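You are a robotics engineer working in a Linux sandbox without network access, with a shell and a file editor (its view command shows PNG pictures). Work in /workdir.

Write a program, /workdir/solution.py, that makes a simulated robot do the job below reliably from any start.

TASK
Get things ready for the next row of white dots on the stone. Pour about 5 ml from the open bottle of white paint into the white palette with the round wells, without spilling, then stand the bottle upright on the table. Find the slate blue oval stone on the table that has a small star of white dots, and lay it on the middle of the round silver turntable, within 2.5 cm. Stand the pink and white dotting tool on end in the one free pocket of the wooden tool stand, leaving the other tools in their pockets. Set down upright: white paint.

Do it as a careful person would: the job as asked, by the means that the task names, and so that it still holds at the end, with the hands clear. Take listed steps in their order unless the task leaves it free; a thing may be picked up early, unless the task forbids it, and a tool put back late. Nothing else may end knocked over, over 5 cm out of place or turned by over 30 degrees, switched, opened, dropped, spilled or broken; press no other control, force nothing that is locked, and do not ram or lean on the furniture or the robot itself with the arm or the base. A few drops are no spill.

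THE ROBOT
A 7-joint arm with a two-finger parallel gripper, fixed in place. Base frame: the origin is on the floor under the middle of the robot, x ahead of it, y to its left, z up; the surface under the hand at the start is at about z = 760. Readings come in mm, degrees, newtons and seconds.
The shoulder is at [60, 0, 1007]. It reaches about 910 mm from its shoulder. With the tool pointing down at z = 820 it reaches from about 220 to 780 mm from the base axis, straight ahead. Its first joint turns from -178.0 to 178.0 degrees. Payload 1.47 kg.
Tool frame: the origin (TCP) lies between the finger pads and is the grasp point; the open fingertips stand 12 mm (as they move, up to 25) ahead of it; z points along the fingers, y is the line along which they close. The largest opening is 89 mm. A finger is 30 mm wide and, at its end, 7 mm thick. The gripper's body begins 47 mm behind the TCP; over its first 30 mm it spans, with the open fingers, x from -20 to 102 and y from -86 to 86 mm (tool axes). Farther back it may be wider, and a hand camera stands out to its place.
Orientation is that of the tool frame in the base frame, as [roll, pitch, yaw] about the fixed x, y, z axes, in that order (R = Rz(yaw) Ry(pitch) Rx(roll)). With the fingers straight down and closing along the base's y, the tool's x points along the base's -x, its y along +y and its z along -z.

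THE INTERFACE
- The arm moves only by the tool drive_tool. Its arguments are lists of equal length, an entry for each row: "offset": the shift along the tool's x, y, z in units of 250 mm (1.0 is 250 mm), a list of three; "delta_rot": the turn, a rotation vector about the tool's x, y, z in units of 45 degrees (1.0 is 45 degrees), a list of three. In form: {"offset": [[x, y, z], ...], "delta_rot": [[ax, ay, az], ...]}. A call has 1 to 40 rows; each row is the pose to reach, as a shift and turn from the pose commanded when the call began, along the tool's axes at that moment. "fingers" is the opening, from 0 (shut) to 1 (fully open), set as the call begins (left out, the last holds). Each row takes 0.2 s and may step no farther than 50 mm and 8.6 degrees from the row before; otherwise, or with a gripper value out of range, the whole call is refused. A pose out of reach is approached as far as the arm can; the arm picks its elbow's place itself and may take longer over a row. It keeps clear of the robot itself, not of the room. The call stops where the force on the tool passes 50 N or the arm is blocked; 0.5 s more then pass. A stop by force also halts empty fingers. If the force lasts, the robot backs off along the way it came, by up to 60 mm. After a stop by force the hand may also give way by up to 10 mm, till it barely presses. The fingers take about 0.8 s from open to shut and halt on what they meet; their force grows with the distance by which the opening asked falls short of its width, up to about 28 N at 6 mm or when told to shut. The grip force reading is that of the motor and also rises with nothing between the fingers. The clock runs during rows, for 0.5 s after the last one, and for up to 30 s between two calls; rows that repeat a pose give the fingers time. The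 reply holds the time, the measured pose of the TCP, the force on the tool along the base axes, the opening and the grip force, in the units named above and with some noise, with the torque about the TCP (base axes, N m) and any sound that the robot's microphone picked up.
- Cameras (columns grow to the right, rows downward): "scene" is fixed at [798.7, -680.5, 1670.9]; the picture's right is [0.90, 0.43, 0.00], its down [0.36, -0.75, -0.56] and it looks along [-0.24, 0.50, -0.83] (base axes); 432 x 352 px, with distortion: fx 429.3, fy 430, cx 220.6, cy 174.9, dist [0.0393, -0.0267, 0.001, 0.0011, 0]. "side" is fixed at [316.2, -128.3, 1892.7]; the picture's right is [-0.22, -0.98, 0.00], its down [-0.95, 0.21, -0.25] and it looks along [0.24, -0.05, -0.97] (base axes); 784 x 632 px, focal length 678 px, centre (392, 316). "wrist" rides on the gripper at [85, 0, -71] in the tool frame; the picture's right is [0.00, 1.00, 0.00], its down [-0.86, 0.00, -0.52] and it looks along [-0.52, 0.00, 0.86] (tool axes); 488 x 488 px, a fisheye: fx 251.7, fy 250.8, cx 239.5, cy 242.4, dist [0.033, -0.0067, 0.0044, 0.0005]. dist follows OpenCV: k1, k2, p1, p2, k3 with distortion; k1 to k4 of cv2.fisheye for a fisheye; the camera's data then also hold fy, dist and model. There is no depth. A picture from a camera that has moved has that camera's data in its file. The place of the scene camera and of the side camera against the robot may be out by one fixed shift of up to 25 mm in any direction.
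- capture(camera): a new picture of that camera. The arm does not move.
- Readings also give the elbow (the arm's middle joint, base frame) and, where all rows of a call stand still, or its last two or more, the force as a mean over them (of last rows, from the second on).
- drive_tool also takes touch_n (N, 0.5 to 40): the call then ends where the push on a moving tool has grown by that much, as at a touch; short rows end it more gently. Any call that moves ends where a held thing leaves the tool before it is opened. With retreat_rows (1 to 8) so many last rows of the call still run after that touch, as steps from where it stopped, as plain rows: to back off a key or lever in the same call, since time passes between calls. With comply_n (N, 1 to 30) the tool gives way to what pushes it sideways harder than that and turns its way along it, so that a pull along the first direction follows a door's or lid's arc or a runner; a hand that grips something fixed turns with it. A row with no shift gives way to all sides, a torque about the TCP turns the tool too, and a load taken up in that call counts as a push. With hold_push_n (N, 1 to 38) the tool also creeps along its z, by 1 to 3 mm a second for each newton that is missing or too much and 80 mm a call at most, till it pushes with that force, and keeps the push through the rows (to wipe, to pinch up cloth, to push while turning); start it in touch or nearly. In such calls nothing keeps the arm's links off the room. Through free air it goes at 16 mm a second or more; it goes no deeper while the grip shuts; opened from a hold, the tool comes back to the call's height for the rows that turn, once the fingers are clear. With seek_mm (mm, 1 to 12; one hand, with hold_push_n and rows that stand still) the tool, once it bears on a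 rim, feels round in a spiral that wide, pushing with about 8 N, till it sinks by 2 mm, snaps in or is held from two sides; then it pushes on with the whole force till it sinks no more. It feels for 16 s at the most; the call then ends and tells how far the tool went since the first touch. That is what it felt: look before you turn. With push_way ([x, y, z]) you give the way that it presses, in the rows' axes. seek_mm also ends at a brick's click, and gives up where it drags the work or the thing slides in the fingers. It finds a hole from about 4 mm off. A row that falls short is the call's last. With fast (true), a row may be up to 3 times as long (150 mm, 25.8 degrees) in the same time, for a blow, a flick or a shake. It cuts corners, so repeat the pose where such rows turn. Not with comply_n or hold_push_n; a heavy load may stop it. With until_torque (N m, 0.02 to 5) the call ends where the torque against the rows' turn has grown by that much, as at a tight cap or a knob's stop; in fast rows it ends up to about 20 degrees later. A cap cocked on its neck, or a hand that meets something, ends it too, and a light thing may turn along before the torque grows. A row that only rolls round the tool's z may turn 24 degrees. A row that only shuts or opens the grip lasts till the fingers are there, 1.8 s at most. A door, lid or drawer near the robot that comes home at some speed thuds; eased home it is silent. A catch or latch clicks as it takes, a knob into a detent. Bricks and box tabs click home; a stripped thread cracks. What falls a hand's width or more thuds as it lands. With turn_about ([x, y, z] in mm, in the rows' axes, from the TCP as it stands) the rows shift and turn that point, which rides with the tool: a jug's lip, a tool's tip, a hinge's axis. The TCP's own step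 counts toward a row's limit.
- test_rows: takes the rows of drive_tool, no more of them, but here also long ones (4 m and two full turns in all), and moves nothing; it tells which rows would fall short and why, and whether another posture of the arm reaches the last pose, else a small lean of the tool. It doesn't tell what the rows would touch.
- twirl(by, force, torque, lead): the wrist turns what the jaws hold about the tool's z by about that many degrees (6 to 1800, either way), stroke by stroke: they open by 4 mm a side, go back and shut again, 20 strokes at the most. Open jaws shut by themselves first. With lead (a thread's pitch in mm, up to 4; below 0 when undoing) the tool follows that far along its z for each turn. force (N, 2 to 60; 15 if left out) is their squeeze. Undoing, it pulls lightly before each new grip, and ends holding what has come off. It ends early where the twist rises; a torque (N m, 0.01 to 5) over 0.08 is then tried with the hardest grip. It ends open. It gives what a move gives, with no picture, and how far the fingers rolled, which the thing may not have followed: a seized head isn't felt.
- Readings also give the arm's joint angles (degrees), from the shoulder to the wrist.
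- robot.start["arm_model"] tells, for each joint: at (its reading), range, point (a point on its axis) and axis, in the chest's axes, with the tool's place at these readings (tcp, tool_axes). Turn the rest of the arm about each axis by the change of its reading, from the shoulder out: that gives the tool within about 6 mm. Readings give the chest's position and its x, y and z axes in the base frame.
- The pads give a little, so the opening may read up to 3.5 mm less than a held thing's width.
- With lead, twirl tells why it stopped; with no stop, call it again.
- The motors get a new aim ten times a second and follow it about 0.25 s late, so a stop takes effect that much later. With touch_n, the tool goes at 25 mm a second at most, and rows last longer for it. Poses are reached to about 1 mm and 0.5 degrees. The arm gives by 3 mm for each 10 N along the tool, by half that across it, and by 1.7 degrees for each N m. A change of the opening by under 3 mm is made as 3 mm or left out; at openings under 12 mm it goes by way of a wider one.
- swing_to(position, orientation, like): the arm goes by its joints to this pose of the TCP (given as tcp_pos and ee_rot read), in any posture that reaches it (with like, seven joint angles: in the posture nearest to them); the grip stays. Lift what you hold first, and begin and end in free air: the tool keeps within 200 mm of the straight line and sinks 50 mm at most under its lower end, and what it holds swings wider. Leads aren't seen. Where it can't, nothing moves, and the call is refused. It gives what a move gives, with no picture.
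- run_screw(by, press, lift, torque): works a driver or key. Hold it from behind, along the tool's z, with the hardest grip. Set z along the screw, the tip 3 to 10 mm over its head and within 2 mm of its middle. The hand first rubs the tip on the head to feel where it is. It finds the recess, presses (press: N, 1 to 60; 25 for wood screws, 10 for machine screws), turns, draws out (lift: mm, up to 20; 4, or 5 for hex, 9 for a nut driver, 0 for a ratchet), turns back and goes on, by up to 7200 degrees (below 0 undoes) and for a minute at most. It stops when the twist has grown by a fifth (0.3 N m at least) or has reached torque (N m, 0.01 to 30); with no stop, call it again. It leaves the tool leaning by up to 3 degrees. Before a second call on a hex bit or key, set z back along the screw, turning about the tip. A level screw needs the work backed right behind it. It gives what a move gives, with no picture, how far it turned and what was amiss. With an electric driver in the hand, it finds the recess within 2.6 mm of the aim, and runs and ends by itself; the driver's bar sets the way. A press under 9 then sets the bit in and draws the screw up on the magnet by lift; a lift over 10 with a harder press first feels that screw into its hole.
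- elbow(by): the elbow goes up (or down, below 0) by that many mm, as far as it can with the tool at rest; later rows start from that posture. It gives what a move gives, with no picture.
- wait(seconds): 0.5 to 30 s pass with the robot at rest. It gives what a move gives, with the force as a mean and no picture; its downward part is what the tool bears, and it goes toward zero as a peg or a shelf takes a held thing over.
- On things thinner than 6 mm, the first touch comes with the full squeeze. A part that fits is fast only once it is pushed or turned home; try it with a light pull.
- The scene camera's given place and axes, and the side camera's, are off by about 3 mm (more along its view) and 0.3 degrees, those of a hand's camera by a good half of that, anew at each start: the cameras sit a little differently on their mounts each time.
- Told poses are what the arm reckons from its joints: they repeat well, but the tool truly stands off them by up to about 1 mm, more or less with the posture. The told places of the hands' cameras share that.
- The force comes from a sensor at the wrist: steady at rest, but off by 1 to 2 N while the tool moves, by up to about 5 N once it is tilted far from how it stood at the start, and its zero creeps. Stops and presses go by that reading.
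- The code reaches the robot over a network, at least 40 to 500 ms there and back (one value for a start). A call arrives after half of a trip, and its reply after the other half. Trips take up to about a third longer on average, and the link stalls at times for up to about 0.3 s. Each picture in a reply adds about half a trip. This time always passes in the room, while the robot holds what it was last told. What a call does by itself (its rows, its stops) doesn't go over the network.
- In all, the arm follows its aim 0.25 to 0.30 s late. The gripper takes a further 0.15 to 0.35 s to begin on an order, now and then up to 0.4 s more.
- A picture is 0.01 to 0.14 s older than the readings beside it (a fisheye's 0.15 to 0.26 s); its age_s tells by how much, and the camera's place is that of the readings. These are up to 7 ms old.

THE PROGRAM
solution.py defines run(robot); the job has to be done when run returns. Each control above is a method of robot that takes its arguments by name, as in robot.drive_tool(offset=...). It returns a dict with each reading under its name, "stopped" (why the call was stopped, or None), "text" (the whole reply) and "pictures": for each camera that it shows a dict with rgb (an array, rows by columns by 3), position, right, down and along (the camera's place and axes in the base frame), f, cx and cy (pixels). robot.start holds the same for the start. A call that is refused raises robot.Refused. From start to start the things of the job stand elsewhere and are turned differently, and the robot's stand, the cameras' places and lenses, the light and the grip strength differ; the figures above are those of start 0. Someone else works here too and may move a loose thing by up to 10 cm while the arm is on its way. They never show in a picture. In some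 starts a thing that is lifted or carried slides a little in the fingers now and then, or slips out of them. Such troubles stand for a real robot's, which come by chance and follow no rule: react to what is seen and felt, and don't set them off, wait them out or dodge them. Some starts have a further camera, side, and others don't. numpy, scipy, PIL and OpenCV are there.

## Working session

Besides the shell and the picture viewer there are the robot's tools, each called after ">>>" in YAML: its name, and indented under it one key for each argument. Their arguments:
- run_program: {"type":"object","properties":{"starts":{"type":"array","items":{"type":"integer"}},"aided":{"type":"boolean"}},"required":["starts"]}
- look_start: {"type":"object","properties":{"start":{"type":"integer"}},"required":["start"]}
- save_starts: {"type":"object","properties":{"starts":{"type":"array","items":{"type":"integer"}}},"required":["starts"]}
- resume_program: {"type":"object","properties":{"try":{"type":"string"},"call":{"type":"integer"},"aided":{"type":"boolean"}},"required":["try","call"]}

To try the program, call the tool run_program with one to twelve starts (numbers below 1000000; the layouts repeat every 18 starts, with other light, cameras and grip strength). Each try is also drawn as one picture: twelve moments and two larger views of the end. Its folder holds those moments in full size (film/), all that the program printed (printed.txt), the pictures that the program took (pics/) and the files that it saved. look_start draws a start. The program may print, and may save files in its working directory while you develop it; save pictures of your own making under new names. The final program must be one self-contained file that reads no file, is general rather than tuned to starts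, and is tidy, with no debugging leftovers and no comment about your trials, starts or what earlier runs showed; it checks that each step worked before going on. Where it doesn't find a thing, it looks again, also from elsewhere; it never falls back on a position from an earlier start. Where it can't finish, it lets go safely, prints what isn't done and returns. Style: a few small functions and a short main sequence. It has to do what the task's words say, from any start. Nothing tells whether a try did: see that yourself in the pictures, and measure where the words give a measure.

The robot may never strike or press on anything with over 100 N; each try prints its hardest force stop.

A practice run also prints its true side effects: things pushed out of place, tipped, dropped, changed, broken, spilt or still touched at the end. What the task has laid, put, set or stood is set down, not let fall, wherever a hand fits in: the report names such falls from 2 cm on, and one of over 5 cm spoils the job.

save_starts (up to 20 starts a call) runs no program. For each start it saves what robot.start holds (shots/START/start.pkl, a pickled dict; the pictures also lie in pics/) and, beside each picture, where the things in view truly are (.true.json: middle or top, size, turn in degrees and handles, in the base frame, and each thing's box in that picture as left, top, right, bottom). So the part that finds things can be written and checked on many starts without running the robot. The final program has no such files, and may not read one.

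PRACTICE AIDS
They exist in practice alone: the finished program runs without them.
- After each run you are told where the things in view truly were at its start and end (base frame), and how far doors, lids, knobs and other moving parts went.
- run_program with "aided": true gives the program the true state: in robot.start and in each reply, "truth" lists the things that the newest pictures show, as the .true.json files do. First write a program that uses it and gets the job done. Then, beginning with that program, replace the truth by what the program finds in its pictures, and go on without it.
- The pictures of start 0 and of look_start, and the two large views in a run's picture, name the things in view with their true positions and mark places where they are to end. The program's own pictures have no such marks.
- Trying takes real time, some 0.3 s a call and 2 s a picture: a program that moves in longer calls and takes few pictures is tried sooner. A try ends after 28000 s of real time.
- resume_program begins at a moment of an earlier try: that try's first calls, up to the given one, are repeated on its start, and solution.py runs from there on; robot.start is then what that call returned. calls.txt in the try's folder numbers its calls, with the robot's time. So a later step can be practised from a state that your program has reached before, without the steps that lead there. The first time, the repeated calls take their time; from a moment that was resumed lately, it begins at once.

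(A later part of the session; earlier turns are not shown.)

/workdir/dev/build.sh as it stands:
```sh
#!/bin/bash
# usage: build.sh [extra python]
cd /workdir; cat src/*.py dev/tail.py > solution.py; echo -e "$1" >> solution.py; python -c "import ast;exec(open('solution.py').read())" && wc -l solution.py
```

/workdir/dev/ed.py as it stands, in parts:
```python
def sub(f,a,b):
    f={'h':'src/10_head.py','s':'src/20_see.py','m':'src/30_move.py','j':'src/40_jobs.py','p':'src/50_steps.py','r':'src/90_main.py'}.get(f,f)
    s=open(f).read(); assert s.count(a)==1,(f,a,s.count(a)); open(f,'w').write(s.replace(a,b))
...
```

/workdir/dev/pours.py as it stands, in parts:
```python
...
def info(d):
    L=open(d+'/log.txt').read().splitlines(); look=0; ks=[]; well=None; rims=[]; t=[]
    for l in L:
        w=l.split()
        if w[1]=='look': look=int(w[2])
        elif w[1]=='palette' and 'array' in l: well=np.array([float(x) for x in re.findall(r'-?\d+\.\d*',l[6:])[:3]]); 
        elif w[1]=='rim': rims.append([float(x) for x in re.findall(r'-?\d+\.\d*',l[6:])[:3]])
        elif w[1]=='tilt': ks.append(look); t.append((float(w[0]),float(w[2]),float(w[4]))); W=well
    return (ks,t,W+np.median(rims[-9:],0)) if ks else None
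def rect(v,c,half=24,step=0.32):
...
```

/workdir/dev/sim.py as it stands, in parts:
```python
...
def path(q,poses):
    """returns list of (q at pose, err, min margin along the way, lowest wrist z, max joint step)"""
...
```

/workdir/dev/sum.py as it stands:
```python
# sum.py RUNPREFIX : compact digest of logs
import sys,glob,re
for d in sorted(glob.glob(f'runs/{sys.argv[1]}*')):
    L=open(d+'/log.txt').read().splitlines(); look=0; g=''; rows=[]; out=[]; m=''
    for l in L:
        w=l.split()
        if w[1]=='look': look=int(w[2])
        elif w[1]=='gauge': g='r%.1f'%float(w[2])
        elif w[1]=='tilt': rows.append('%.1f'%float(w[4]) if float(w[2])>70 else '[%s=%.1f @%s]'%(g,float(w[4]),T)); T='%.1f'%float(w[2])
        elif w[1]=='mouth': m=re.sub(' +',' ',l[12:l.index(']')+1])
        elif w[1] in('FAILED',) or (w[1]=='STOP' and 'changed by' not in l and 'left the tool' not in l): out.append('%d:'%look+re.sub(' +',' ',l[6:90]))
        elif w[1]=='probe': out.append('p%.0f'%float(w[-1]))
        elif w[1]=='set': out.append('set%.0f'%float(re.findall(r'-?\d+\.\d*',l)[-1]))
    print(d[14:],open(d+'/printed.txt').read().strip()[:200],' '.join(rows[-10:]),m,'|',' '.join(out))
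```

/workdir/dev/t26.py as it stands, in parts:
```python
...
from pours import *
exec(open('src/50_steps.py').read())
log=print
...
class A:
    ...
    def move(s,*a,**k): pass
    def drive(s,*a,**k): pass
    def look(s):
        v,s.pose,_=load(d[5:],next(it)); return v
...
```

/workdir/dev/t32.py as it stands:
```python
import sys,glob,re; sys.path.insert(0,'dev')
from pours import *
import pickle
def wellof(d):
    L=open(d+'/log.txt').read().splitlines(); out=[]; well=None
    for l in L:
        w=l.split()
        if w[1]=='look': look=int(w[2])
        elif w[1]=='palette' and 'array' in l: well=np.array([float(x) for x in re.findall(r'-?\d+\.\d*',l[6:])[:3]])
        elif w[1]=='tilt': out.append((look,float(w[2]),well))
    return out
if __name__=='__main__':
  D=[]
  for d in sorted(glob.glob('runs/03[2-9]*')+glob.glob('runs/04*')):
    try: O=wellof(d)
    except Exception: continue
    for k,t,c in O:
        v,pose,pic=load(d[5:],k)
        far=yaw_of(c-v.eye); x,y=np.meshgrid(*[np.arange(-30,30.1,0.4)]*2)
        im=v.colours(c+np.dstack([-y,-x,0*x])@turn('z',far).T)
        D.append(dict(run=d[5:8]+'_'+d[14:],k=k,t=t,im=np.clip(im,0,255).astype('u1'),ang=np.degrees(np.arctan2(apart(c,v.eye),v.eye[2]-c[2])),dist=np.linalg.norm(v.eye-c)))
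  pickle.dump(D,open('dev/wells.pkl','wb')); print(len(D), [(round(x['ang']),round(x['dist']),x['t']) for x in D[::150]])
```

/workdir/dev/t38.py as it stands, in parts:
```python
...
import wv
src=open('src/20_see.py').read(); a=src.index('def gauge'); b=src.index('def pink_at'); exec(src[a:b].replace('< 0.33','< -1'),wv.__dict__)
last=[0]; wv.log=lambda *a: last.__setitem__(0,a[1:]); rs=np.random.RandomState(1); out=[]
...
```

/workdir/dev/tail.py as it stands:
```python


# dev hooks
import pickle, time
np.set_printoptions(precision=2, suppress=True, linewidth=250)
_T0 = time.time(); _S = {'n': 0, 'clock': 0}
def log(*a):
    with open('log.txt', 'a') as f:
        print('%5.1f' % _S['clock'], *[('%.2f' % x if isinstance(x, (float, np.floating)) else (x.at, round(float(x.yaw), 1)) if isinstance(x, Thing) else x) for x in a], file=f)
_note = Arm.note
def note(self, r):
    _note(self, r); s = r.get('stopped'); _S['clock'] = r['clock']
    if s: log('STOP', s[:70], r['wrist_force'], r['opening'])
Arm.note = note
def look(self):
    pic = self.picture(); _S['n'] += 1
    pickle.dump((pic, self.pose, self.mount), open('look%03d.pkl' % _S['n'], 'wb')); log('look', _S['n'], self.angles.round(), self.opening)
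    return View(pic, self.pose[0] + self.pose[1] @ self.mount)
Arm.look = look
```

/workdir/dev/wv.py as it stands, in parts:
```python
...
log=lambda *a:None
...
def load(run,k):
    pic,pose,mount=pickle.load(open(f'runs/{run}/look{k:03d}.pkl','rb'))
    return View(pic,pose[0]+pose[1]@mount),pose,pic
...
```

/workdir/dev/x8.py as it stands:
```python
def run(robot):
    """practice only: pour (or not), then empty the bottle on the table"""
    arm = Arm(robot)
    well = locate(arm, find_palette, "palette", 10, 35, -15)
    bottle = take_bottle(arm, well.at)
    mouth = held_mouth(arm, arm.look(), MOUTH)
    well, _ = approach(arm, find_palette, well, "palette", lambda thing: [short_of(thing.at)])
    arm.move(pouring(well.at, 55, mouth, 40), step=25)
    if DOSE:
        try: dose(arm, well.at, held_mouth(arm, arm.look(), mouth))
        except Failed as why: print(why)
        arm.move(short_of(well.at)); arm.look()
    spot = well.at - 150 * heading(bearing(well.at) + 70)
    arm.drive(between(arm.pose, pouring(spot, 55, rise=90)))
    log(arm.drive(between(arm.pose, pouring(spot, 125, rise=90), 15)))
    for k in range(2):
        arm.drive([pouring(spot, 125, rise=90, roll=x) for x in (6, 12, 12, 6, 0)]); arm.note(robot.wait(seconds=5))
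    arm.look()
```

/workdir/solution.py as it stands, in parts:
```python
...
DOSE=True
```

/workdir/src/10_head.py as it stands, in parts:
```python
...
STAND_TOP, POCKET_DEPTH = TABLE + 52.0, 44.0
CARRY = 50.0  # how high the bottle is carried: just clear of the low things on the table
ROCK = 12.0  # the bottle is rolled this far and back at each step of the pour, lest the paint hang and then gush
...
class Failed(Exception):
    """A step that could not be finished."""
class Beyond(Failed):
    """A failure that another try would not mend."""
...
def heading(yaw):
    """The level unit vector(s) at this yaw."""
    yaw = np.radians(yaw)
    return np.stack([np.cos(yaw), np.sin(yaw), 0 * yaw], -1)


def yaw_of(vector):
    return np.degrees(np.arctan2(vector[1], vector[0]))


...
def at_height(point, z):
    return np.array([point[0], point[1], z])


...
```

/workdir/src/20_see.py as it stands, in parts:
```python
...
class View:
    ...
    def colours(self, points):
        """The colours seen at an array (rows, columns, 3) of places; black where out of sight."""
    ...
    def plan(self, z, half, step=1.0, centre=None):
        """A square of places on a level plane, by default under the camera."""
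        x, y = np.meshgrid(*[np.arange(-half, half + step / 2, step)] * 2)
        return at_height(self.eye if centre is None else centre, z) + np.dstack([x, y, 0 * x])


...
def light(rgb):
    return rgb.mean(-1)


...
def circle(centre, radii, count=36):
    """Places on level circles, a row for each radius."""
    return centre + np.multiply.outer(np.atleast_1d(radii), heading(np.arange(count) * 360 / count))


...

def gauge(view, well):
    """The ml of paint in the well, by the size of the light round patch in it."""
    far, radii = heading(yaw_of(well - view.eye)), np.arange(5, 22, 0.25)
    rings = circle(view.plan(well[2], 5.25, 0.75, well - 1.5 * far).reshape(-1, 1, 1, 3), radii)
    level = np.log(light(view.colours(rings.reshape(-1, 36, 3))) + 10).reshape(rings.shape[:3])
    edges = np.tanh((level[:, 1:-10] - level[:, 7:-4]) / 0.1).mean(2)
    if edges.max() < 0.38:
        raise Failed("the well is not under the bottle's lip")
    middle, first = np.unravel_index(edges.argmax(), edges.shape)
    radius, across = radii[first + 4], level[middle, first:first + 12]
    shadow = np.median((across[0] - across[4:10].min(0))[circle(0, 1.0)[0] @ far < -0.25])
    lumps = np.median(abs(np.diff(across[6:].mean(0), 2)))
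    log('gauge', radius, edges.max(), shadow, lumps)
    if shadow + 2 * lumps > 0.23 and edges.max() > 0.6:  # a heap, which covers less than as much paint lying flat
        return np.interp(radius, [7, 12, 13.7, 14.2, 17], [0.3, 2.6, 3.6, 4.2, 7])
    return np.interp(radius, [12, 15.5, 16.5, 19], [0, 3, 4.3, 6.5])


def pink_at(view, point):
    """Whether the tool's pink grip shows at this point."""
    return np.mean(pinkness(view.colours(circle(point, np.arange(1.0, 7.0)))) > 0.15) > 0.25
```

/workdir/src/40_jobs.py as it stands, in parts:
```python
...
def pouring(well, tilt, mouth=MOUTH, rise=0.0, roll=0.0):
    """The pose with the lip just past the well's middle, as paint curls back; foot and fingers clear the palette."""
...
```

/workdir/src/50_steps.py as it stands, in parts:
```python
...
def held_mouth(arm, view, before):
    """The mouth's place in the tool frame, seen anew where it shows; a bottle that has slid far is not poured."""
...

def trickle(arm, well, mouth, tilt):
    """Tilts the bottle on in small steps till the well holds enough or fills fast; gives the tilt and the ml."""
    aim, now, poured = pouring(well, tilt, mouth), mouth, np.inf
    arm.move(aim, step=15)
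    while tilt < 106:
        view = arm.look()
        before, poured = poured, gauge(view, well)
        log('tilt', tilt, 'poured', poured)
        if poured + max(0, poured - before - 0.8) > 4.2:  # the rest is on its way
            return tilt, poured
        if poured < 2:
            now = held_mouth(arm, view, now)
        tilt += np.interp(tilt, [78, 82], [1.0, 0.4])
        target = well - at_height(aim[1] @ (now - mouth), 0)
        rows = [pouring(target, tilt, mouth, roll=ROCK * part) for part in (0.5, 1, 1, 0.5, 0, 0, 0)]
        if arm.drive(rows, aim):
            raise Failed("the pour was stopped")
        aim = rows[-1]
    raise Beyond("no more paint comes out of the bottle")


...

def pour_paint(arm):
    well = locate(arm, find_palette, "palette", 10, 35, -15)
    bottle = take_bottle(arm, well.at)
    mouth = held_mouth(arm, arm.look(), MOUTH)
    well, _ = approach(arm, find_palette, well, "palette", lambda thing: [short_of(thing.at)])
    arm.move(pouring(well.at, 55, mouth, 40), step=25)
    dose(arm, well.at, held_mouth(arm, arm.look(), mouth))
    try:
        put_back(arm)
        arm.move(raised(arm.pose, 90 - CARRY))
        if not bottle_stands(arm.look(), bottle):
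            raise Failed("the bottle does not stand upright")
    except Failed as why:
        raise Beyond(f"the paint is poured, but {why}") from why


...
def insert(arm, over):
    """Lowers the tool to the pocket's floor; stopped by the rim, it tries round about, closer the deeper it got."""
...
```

>>> run_program:
  starts: [1008,1012,1013,1023,1025]
  aided: true

```text
start 1008: the program ran to its end; ended at 130 s after 81 calls; force stops 0; side effects: paint white tipped; spilled 25 ml or g; paint white is still touched; something was spilt; picture: runs/044_start1008/film.png
truly, at the start (base frame, mm): white paint bottle middle [279.0, 112.0, 810.0], turned 57.0 degrees; paint palette middle [766.0, -8.0, 766.0], turned 37.0 degrees; craft table top [620.0, -150.0, 760.0], turned -90.0 degrees; slate blue oval stone middle [622.0, -18.0, 770.0], turned -87.0 degrees; turntable top top [580.0, -420.0, 793.0], turned -90.0 degrees; pink and white dotting tool middle [703.0, -206.0, 766.0], turned 4.0 degrees; free tool stand pocket top [862.0, -258.0, 768.0], turned -90.0 degrees; paint bottle cap middle [410.0, 100.0, 767.0], turned -90.0 degrees; blue paint pot middle [610.0, 100.0, 774.0], turned -90.0 degrees; small mixing cup middle [545.0, 195.0, 780.0], turned -90.0 degrees; pink pot lid middle [650.0, 185.0, 784.0], turned -90.0 degrees; paper towel middle [638.0, -138.0, 760.0], its own corners [[507.0, 10.0, 760.0], [489.0, -269.0, 760.0], [769.0, -287.0, 760.0], [786.0, -7.0, 760.0]], 100% lying open; paint bottle cap middle [750.0, 140.0, 856.0], turned -105.0 degrees; pink paint pot middle [650.0, 185.0, 773.0], turned -90.0 degrees; wooden stirring stick middle [603.0, 270.0, 761.0], turned -94.0 degrees; bare oval cement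 stone middle [550.0, 310.0, 769.0], turned -102.0 degrees
truly, at the end (base frame, mm): white paint bottle middle [720.0, -169.0, 903.0], turned -21.0 degrees; paint palette middle [766.0, -8.0, 766.0], turned 37.0 degrees; craft table top [620.0, -150.0, 760.0], turned -90.0 degrees; slate blue oval stone middle [622.0, -18.0, 770.0], turned -87.0 degrees; turntable top top [580.0, -420.0, 793.0], turned -90.0 degrees; pink and white dotting tool middle [703.0, -206.0, 766.0], turned 4.0 degrees; free tool stand pocket top [862.0, -258.0, 768.0], turned -90.0 degrees; yellow and white dotting tool middle [864.0, -158.0, 836.0], turned -43.0 degrees; purple and white dotting tool middle [864.0, -192.0, 836.0], turned -43.0 degrees; teal and white dotting tool middle [864.0, -124.0, 836.0], turned -47.0 degrees; paper towel middle [638.0, -138.0, 760.0], its own corners [[507.0, 10.0, 760.0], [489.0, -269.0, 760.0], [769.0, -287.0, 760.0], [787.0, -7.0, 760.0]], 100% lying open; green and white dotting tool middle [864.0, -226.0, 836.0], turned -43.0 degrees; orange dotting rod middle [898.0, -156.0, 828.0], turned -90.0 degrees; yellow dotting rod middle [898.0, -190.0, 828.0], turned -90.0 degrees; red dotting rod middle [898.0, -122.0, 828.0], turned -90.0 degrees; wooden tool stand middle [880.0, -190.0, 786.0], turned -90.0 degrees
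truly, parts that move: dial turns from 0 (shut) to 355 (open) degrees: 0 at the start, 0 to 0 on the way, 0 at the end; left table drawer slides from 0 (shut) to 320 (open) mm: 0 at the start, 0 to 0 on the way, 0 at the end

start 1012: the program ran to its end; ended at 153 s after 81 calls; force stops 0; side effects: paint white tipped; spilled 23 ml or g; paint white is still touched; something was spilt; picture: runs/044_start1012/film.png
truly, at the start (base frame, mm): white paint bottle middle [335.0, 228.0, 810.0], turned -78.0 degrees; paint palette middle [725.0, 61.0, 767.0], turned 84.0 degrees; craft table top [620.0, -50.0, 760.0], turned -90.0 degrees; slate blue oval stone middle [531.0, -38.0, 770.0], turned -87.0 degrees; turntable top top [580.0, -320.0, 793.0], turned -90.0 degrees; pink and white dotting tool middle [703.0, -106.0, 766.0], turned 4.0 degrees; free tool stand pocket top [862.0, -158.0, 768.0], turned -90.0 degrees; paint bottle cap middle [410.0, 200.0, 767.0], turned -90.0 degrees; paper towel middle [638.0, -38.0, 760.0], its own corners [[507.0, 110.0, 760.0], [489.0, -169.0, 760.0], [769.0, -187.0, 760.0], [787.0, 93.0, 760.0]], 100% lying open
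truly, at the end (base frame, mm): white paint bottle middle [684.0, -98.0, 903.0], turned 133.0 degrees; paint palette middle [725.0, 61.0, 767.0], turned 84.0 degrees; craft table top [620.0, -50.0, 760.0], turned -90.0 degrees; slate blue oval stone middle [531.0, -38.0, 770.0], turned -87.0 degrees; turntable top top [580.0, -320.0, 793.0], turned -90.0 degrees; pink and white dotting tool middle [703.0, -106.0, 766.0], turned 4.0 degrees; free tool stand pocket top [862.0, -158.0, 768.0], turned -90.0 degrees; paper towel middle [638.0, -38.0, 760.0], its own corners [[507.0, 110.0, 760.0], [489.0, -169.0, 760.0], [769.0, -187.0, 760.0], [787.0, 93.0, 760.0]], 100% lying open; purple and white dotting tool middle [864.0, -92.0, 836.0], turned -43.0 degrees; yellow and white dotting tool middle [864.0, -58.0, 836.0], turned -43.0 degrees; green and white dotting tool middle [864.0, -126.0, 836.0], turned -43.0 degrees; teal and white dotting tool middle [864.0, -24.0, 836.0], turned -47.0 degrees; cotton swab middle [685.0, -235.0, 762.0], turned -86.0 degrees; cotton swab middle [663.0, -235.0, 762.0], turned -93.0 degrees; cotton swab middle [641.0, -235.0, 762.0], turned -100.0 degrees; yellow dotting rod middle [898.0, -90.0, 828.0], turned -90.0 degrees
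truly, parts that move: work lamp head turns from -40 (shut) to 40 (open) degrees: -0 at the start, -0 to -0 on the way, -0 at the end

start 1013: the program ran to its end; ended at 148 s after 89 calls; force stops 0; side effects: paint white tipped; spilled 22 ml or g; paint white is still touched; something was spilt; picture: runs/044_start1013/film.png
truly, at the start (base frame, mm): white paint bottle middle [368.0, 210.0, 810.0], turned 5.0 degrees; paint palette middle [563.0, 359.0, 766.0], turned -176.0 degrees; craft table top [670.0, 200.0, 760.0], turned -90.0 degrees; slate blue oval stone middle [710.0, 342.0, 770.0], turned -87.0 degrees; turntable top top [630.0, -70.0, 793.0], turned -90.0 degrees; pink and white dotting tool middle [753.0, 144.0, 766.0], turned 4.0 degrees; free tool stand pocket top [912.0, 92.0, 768.0], turned -90.0 degrees; turntable plate middle [630.0, -70.0, 788.0], turned to -0.0 degrees (shut 0.0, open 360.0); painting turntable middle [630.0, -70.0, 770.0], turned -90.0 degrees; cotton swab middle [691.0, 15.0, 762.0], turned -100.0 degrees; cotton swab middle [713.0, 15.0, 762.0], turned -93.0 degrees; cotton swab middle [735.0, 15.0, 762.0], turned -86.0 degrees; paper towel middle [688.0, 212.0, 760.0], its own corners [[557.0, 360.0, 760.0], [540.0, 81.0, 760.0], [819.0, 63.0, 760.0], [837.0, 343.0, 760.0]], 100% lying open; rinsing water cup middle [800.0, -35.0, 798.0], turned -90.0 degrees; black round stone middle [600.0, -230.0, 770.0], turned -82.0 degrees; right table drawer middle [469.0, -180.0, 659.0], slid to 0.0 (shut 0.0, open 320.0)
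truly, at the end (base frame, mm): white paint bottle middle [594.0, 179.0, 902.0], turned 43.0 degrees; paint palette middle [563.0, 359.0, 766.0], turned -176.0 degrees; craft table top [670.0, 200.0, 760.0], turned -90.0 degrees; slate blue oval stone middle [710.0, 342.0, 770.0], turned -87.0 degrees; turntable top top [630.0, -70.0, 793.0], turned -90.0 degrees; pink and white dotting tool middle [753.0, 144.0, 766.0], turned 4.0 degrees; free tool stand pocket top [912.0, 92.0, 768.0], turned -90.0 degrees; paper towel middle [688.0, 212.0, 760.0], its own corners [[557.0, 360.0, 760.0], [540.0, 81.0, 760.0], [819.0, 63.0, 760.0], [837.0, 343.0, 760.0]], 100% lying open; cotton swab middle [691.0, 15.0, 762.0], turned -100.0 degrees; cotton swab middle [713.0, 15.0, 762.0], turned -93.0 degrees; cotton swab middle [735.0, 15.0, 762.0], turned -86.0 degrees; turntable plate middle [630.0, -70.0, 788.0], turned to -0.0 degrees (shut 0.0, open 360.0); painting turntable middle [630.0, -70.0, 770.0], turned -90.0 degrees; blue paint pot middle [660.0, 450.0, 774.0], turned -90.0 degrees; paint bottle cap middle [460.0, 450.0, 767.0], turned -90.0 degrees; rinsing water cup middle [800.0, -35.0, 798.0], turned -90.0 degrees
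truly, parts that move: turntable plate turns from 0 (shut) to 360 (open) degrees: -0 at the start, -0 to -0 on the way, -0 at the end; right table drawer slides from 0 (shut) to 320 (open) mm: 0 at the start, 0 to 0 on the way, 0 at the end

start 1023: the program ran to its end; ended at 165 s after 110 calls; force stops 0; side effects: paint white tipped; spilled 21 ml or g; paint white is still touched; something was spilt; picture: runs/044_start1023/film.png
truly, at the start (base frame, mm): white paint bottle middle [432.0, 476.0, 810.0], turned -111.0 degrees; paint palette middle [777.0, 274.0, 767.0], turned -97.0 degrees; craft table top [620.0, 150.0, 760.0], turned -90.0 degrees; slate blue oval stone middle [571.0, 194.0, 770.0], turned -87.0 degrees; turntable top top [580.0, -120.0, 793.0], turned -90.0 degrees; pink and white dotting tool middle [703.0, 94.0, 766.0], turned 4.0 degrees; free tool stand pocket top [862.0, 42.0, 768.0], turned -90.0 degrees; paint bottle cap middle [410.0, 400.0, 767.0], turned -90.0 degrees; small mixing cup middle [545.0, 495.0, 780.0], turned -90.0 degrees; blue paint pot middle [610.0, 400.0, 774.0], turned -90.0 degrees; pink pot lid middle [650.0, 485.0, 784.0], turned -90.0 degrees; bare oval cement stone middle [550.0, 610.0, 769.0], turned -102.0 degrees; pink paint pot middle [650.0, 485.0, 773.0], turned -90.0 degrees; wooden stirring stick middle [603.0, 570.0, 761.0], turned -94.0 degrees; paint bottle cap middle [750.0, 440.0, 856.0], turned -105.0 degrees
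truly, at the end (base frame, mm): white paint bottle middle [772.0, 71.0, 902.0], turned 152.0 degrees; paint palette middle [777.0, 274.0, 767.0], turned -97.0 degrees; craft table top [620.0, 150.0, 760.0], turned -90.0 degrees; slate blue oval stone middle [571.0, 194.0, 770.0], turned -87.0 degrees; turntable top top [580.0, -120.0, 793.0], turned -90.0 degrees; pink and white dotting tool middle [703.0, 96.0, 766.0], turned 4.0 degrees; free tool stand pocket top [862.0, 42.0, 768.0], turned -90.0 degrees; green and white dotting tool middle [864.0, 74.0, 836.0], turned -43.0 degrees; purple and white dotting tool middle [864.0, 108.0, 836.0], turned -43.0 degrees; yellow and white dotting tool middle [864.0, 142.0, 836.0], turned -43.0 degrees; green dotting rod middle [898.0, 76.0, 828.0], turned -90.0 degrees; yellow dotting rod middle [898.0, 110.0, 828.0], turned -90.0 degrees; teal and white dotting tool middle [864.0, 176.0, 836.0], turned -47.0 degrees; blue dotting rod middle [898.0, 42.0, 828.0], turned -90.0 degrees; orange dotting rod middle [898.0, 144.0, 828.0], turned -90.0 degrees; wooden tool stand middle [880.0, 110.0, 786.0], turned -90.0 degrees
truly, parts that move: turntable plate turns from 0 (shut) to 360 (open) degrees: -0 at the start, -0 to -0 on the way, -0 at the end; work lamp head turns from -40 (shut) to 40 (open) degrees: -0 at the start, -0 to -0 on the way, -0 at the end; dial turns from 0 (shut) to 355 (open) degrees: 0 at the start, 0 to 0 on the way, 0 at the end
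the well is not under the bottle's lip

start 1025: the program ran to its end; ended at 120 s after 68 calls; force stops 0; side effects: paint white tipped; spilled 28 ml or g; paint white is still touched; something was spilt; picture: runs/044_start1025/film.png
truly, at the start (base frame, mm): white paint bottle middle [279.0, 410.0, 810.0], turned -54.0 degrees; paint palette middle [760.0, 172.0, 767.0], turned 161.0 degrees; craft table top [620.0, 100.0, 760.0], turned -90.0 degrees; slate blue oval stone middle [742.0, -11.0, 770.0], turned -87.0 degrees; turntable top top [580.0, -170.0, 793.0], turned -90.0 degrees; pink and white dotting tool middle [703.0, 44.0, 766.0], turned 4.0 degrees; free tool stand pocket top [862.0, -8.0, 768.0], turned -90.0 degrees; turntable plate middle [580.0, -170.0, 788.0], turned to -0.0 degrees (shut 0.0, open 360.0); black round stone middle [550.0, -330.0, 770.0], turned -82.0 degrees; teal oval stone middle [545.0, -430.0, 769.0], turned -10.0 degrees; cotton swab middle [641.0, -85.0, 762.0], turned -100.0 degrees; varnish brush middle [625.0, -400.0, 765.0], turned 91.0 degrees; cotton swab middle [663.0, -85.0, 762.0], turned -93.0 degrees; cotton swab middle [685.0, -85.0, 762.0], turned -86.0 degrees; rinsing water cup middle [750.0, -135.0, 798.0], turned -90.0 degrees
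truly, at the end (base frame, mm): white paint bottle middle [725.0, -7.0, 898.0], turned 107.0 degrees; paint palette middle [760.0, 172.0, 767.0], turned 162.0 degrees; craft table top [620.0, 100.0, 760.0], turned -90.0 degrees; slate blue oval stone middle [742.0, -11.0, 770.0], turned -87.0 degrees; turntable top top [580.0, -170.0, 793.0], turned -90.0 degrees; pink and white dotting tool middle [703.0, 44.0, 766.0], turned 5.0 degrees; free tool stand pocket top [862.0, -8.0, 768.0], turned -90.0 degrees; green and white dotting tool middle [864.0, 24.0, 836.0], turned -43.0 degrees; purple and white dotting tool middle [864.0, 58.0, 836.0], turned -43.0 degrees; cotton swab middle [685.0, -85.0, 762.0], turned -86.0 degrees; cotton swab middle [663.0, -85.0, 762.0], turned -93.0 degrees; rinsing water cup middle [750.0, -135.0, 798.0], turned -90.0 degrees; yellow and white dotting tool middle [864.0, 92.0, 836.0], turned -43.0 degrees; cotton swab middle [641.0, -85.0, 762.0], turned -100.0 degrees; blue dotting rod middle [898.0, -8.0, 828.0], turned -90.0 degrees; green dotting rod middle [898.0, 26.0, 828.0], turned -90.0 degrees
truly, parts that move: turntable plate turns from 0 (shut) to 360 (open) degrees: -0 at the start, -0 to -0 on the way, -0 at the end; work lamp head turns from -40 (shut) to 40 (open) degrees: -0 at the start, -0 to -0 on the way, -0 at the end
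```

```bash
cd /workdir; python dev/sum.py 044; sed -i 's/return (ks,t,W+np.median(rims\[-9:\],0)) if ks else None/return (ks,t,W+(np.median(rims[-9:],0) if rims else 0)) if ks else None/' dev/pours.py; python dev/pours.py 9 044; tail -12 runs/044_start1023/log.txt | cut -c1-120
```

```text
1008  0.0 0.0 1.0 1.1 2.1 2.4 2.6 3.7 4.2 [r14.8=4.8 @88.2] [-0.1 -1.04 0. ] | 
1012  0.0 0.0 0.9 1.0 1.9 2.5 2.6 3.5 4.2 [r14.5=4.5 @88.2] [ 0.39 -0.81 -0. ] | 
1013  0.0 0.0 0.0 1.4 2.4 3.2 3.3 4.0 4.5 [r15.0=5.0 @89.3] [1.6 0.31 0. ] | 
1023 the well is not under the bottle's lip 0.3 0.7 0.9 2.0 2.1 2.3 3.3 3.7 4.3 [r7.8=0.0 @91.0] [-0.02 -0.81 0. ] | 
1025  0.0 0.0 0.0 0.0 0.0 0.0 1.4 2.4 4.2 [r14.5=4.5 @85.8] [ 3.05 -0.01 0. ] | 
132.8 gauge 13.75 0.91 0.43 0.08
132.8 tilt 90.55 poured 3.66
135.1 look 45 [ 56.  67. -52.  76.  27.  31. -78.] 33.20
135.1 gauge 16.50 0.48 0.05 0.03
135.1 tilt 90.95 poured 4.30
137.0 look 46 [ 45.  55. -37.  80.  40.  27. -92.] 33.20
137.0 gauge 7.75 0.61 0.12 0.02
137.0 tilt 70.00 poured 0.00
139.7 look 47 [ 55.  66. -50.  76.  28.  30. -79.] 33.20
144.1 look 48 [  25.   41.  -25.   85.   55.   38. -113.] 32.90
150.6 None
165.0 look 49 [ 60.  74. -70.  76.   3.  47. -68.] 32.90
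```

View /workdir/v/m.png

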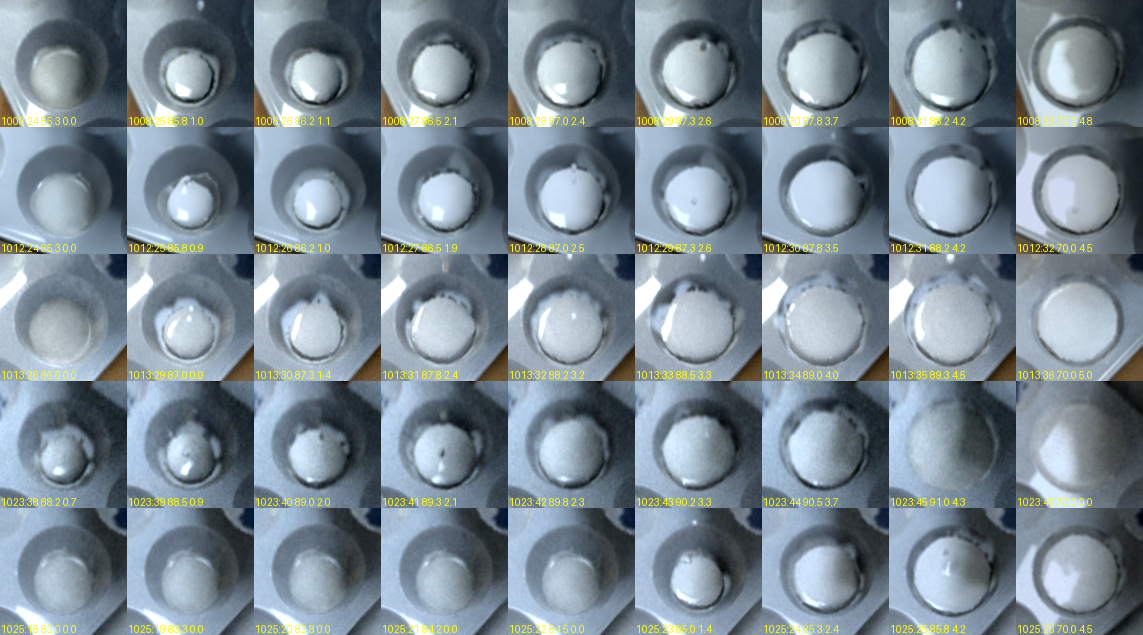

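```bash
cd /workdir; python - <<'E'
s='src/20_see.py'
t=open(s).read()
a=t.index('def gauge(view'); b=t.index('def pink_at')
t=t[:a]+'''def paint_patch(view, well):
    """The light round patch in the well: its radius, how clearly it shows and whether it is heaped up."""
    far, radii = heading(yaw_of(well - view.eye)), np.arange(5, 22, 0.25)
    rings = circle(view.plan(well[2], 5.25, 0.75, well - 1.5 * far).reshape(-1, 1, 1, 3), radii)
    level = np.log(light(view.colours(rings.reshape(-1, 36, 3))) + 10).reshape(rings.shape[:3])
    edges = np.tanh((level[:, 1:-10] - level[:, 7:-4]) / 0.1).mean(2)
    middle, first = np.unravel_index(edges.argmax(), edges.shape)
    radius, across = radii[first + 4], level[middle, first:first + 12]
    shadow = np.median((across[0] - across[4:10].min(0))[circle(0, 1.0)[0] @ far < -0.25])
    lumps = np.median(abs(np.diff(across[6:].mean(0), 2)))
    log('gauge', radius, edges.max(), shadow, lumps)
    return radius, edges.max(), edges.max() > 0.6 and shadow + 2 * lumps > (0.23 if radius > 15 else 0.3)


def gauge(view, well, before):
    """The ml of paint in the well, given the reading before; a heap covers less than as much paint lying flat."""
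    radius, clearness, heaped = paint_patch(view, well)
    scale = ([7, 12, 13.7, 14.2, 17], [0.3, 2.6, 3.6, 4.2, 7]) if heaped else ([12, 15.5, 16.2, 19], [0, 3, 4.5, 6.5])
    amount = np.interp(radius, *scale)
    if before > 2 and (clearness < 0.38 or amount < before - 1.5):  # in a full well the patch blends with the rim
        return DOSE
    if clearness < 0.38:
        raise Failed("the well is not under the bottle's lip")
    return amount


'''+t[b:]
open(s,'w').write(t)
s='src/50_steps.py'
t=open(s).read()
a=t.index('def trickle('); b=t.index('def pour_paint')
t=t[:a]+'''def trickle(arm, well, mouth, tilt, poured):
    """Tilts the bottle on in small steps till the well holds enough or fills fast; gives the tilt and the ml."""
    aim, now = pouring(well, tilt, mouth), mouth
    arm.move(aim, step=15)
    while tilt < 106:
        view = arm.look()
        before, poured = poured, gauge(view, well, poured)
        log('tilt', tilt, 'poured', poured)
        if poured + 0.6 + max(0, poured - before - 0.8) > DOSE:  # with what is still on its way
            return tilt, poured
        if poured < 2:
            now = held_mouth(arm, view, now)
        tilt += np.interp(tilt, [78, 82], [1.0, 0.4])
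        target = well - at_height(aim[1] @ (now - mouth), 0)
        rows = [pouring(target, tilt, mouth, roll=ROCK * part) for part in (0.5, 1, 1, 0.5, 0, 0, 0)]
        if arm.drive(rows, aim):
            raise Failed("the pour was stopped")
        aim = rows[-1]
    raise Beyond("no more paint comes out of the bottle")


def dose(arm, well, mouth):
    """Pours, tilts the bottle back for a look at the well, and pours on while it holds too little."""
    tilt, poured, rest = 78.0, 0.0, pouring(well, 70, mouth)
    try:
        for _ in range(6):
            tilt, poured = trickle(arm, well, mouth, tilt - 2, poured)
            arm.move(rest)
            poured = max(poured, gauge(arm.look(), well, poured))
            log('tilt', 70., 'poured', poured)
            if poured > DOSE - 1:
                return
        raise Beyond("too little paint is in the well")
    finally:
        if arm.way_back:
            arm.move(rest, pouring(well, 55, mouth, 50), step=25)


'''+t[b:]
open(s,'w').write(t)
s='src/10_head.py'
t=open(s).read()
t=t.replace("CARRY = 50.0","DOSE = 5.0  # ml\nCARRY = 50.0")
open(s,'w').write(t)
E
sed -i 's/if DOSE:/if POUR:/' dev/x8.py
cat > dev/t36.py <<'E'
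import sys,time; sys.path.insert(0,'dev')
from t32 import *
import wv
last=[None]; wv.log=lambda *a: last.__setitem__(0,a[1:]); E=[]
for d in sorted(glob.glob('runs/03[2-9]*')+glob.glob('runs/04*')+glob.glob('runs/05*')):
    try: O=wellof(d)
    except Exception: continue
    ml=0; M=[]; trig=None
    for k,t,c in O:
        v,pose,pic=load(d[5:],k); b=ml
        try: ml=wv.gauge(v,c,b)
        except Failed: ml=-1
        M.append(ml); E.append((d[5:],k,ml,*last[0]))
        if ml+.6+max(0,ml-b-.8)>5: trig=len(M)-len(O); break
    if M: print(d[5:8]+'_'+d[14:],trig,' '.join('%.1f'%x for x in M[-5:]),end=' | ')
e=[x for x in E if 10.5<x[3]<13 and x[2]<1.5]; print(); print(len(e),np.percentile([x[5]+2*x[6] for x in e],[50,95,99,100]))
E
python dev/t36.py
```

```text
032_1008 -1 0.0 0.0 0.0 2.0 4.3 | 032_1009 -1 2.4 3.2 3.5 4.3 4.5 | 032_1010 -1 0.0 0.0 0.0 2.6 4.5 | 032_1011 -1 2.5 3.3 4.3 4.0 4.5 | 032_1012 -2 2.5 2.6 3.7 4.3 4.9 | 032_1014 0 3.3 4.0 4.3 4.3 5.0 | 032_1016 0 3.3 4.0 4.3 4.3 5.5 | 032_1017 -1 2.6 3.5 4.3 4.3 4.5 | 032_1018 0 3.2 4.0 4.3 4.3 5.0 | 032_1019 0 3.5 3.7 4.0 4.3 5.2 | 032_1020 -1 2.6 3.3 4.3 4.3 4.5 | 035_1010 -1 0.0 0.0 0.0 1.7 4.5 | 035_1012 -1 2.3 2.6 3.3 4.3 4.5 | 035_1013 -1 2.6 1.9 2.6 2.4 4.5 | 035_1014 0 3.3 3.7 4.3 4.3 5.0 | 035_1015 -2 1.2 1.9 2.6 3.2 4.3 | 035_1017 -3 1.7 2.1 2.5 3.2 4.3 | 035_1021 -2 2.5 2.9 3.5 4.3 4.5 | 035_1022 -1 2.6 3.5 4.3 4.3 4.5 | 035_1023 -5 0.0 0.0 0.0 1.2 3.7 | 035_1024 -2 2.5 2.9 3.5 4.3 4.5 | 035_1025 -3 1.9 2.6 3.0 3.5 4.5 | 035_1026 -1 2.5 3.0 4.0 4.3 4.5 | 037_1008 -1 2.6 2.9 4.0 4.3 4.8 | 037_1010 -1 0.0 1.1 2.5 3.7 4.5 | 037_1012 -1 3.2 4.0 4.0 4.3 4.5 | 037_1013 None 0.0 0.0 0.0 0.0 0.0 | 037_1023 -2 0.0 0.0 0.8 2.3 4.3 | 037_1025 -1 3.5 4.3 4.3 4.3 4.5 | 038_1008 -1 2.7 3.7 4.3 4.3 4.5 | 038_1010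 None 0.0 0.0 0.0 0.0 0.0 | 038_1012 -2 1.2 1.8 2.4 2.7 4.3 | 038_1013 -2 2.3 2.7 3.3 3.7 4.5 | 038_1023 0 2.7 3.2 3.7 4.0 5.0 | 038_1025 -2 2.3 2.5 3.2 4.0 4.7 | 040_1008 -1 2.4 2.6 3.7 4.3 4.5 | 040_1012 -1 2.4 2.9 3.7 4.3 5.6 | 040_1013 0 2.5 3.5 3.7 4.3 4.8 | 040_1023 -1 3.0 3.3 3.7 4.0 5.5 | 040_1025 -1 2.5 3.2 3.5 4.3 5.4 | 041_1027 None 2.3 2.5 3.2 3.7 4.3 | 041_1028 -1 2.5 2.6 3.5 4.3 4.5 | 041_1029 0 2.6 3.0 3.3 4.3 7.0 | 041_1030 0 2.4 2.7 3.5 4.0 7.0 | 041_1031 -6 0.3 0.3 0.3 2.3 4.5 | 041_1032 -1 2.3 2.4 3.2 3.7 4.5 | 041_1033 0 2.4 3.2 4.0 2.6 7.0 | 041_1034 None 2.5 2.6 3.3 4.0 4.0 | 041_1035 -1 2.5 2.7 3.5 4.0 4.8 | 041_1036 None 0.0 0.0 0.0 0.0 0.0 | 041_1037 -2 1.9 2.4 2.6 3.2 4.5 | 041_1038 None 2.5 2.6 3.3 4.3 4.3 | 042_1030 -2 0.6 1.1 1.9 2.6 4.5 | 042_1031 -5 1.1 0.0 2.4 3.0 4.9 | 042_1033 -2 1.0 1.8 2.4 2.9 4.9 | 043_1008 0 2.5 2.5 3.3 2.8 5.2 | 043_1031 -17 3.0 3.5 3.0 2.8 4.7 | 043_1036 None 1.3 1.5 3.0 2.8 2.8 | 044_1008 0 2.4 2.6 3.7 4.3 4.8 | 044_1012 0 2.5 2.6 3.5 4.3 4.5 | 044_1013 -1 2.4 3.2 3.3 4.0 4.5 | 044_1023 -1 2.1 2.3 3.3 3.7 4.7 | 044_1025 -1 0.0 0.0 1.5 2.4 4.3 | 
1044 [0.14001107 0.18053761 0.19544898 0.22243309]
```

```bash
cd /workdir; sed -i 's/amount < before - 1.5/amount < before - 1.1/' src/20_see.py; dev/build.sh "STEPS=[pour_paint,lay_stone,stand_tool]"; grep -n "before - 1.1" solution.py; python -m pyflakes solution.py 2>/dev/null | head
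```

```text
905 solution.py
337:    if before > 2 and (clearness < 0.38 or amount < before - 1.1):  # in a full well the patch blends with the rim
```

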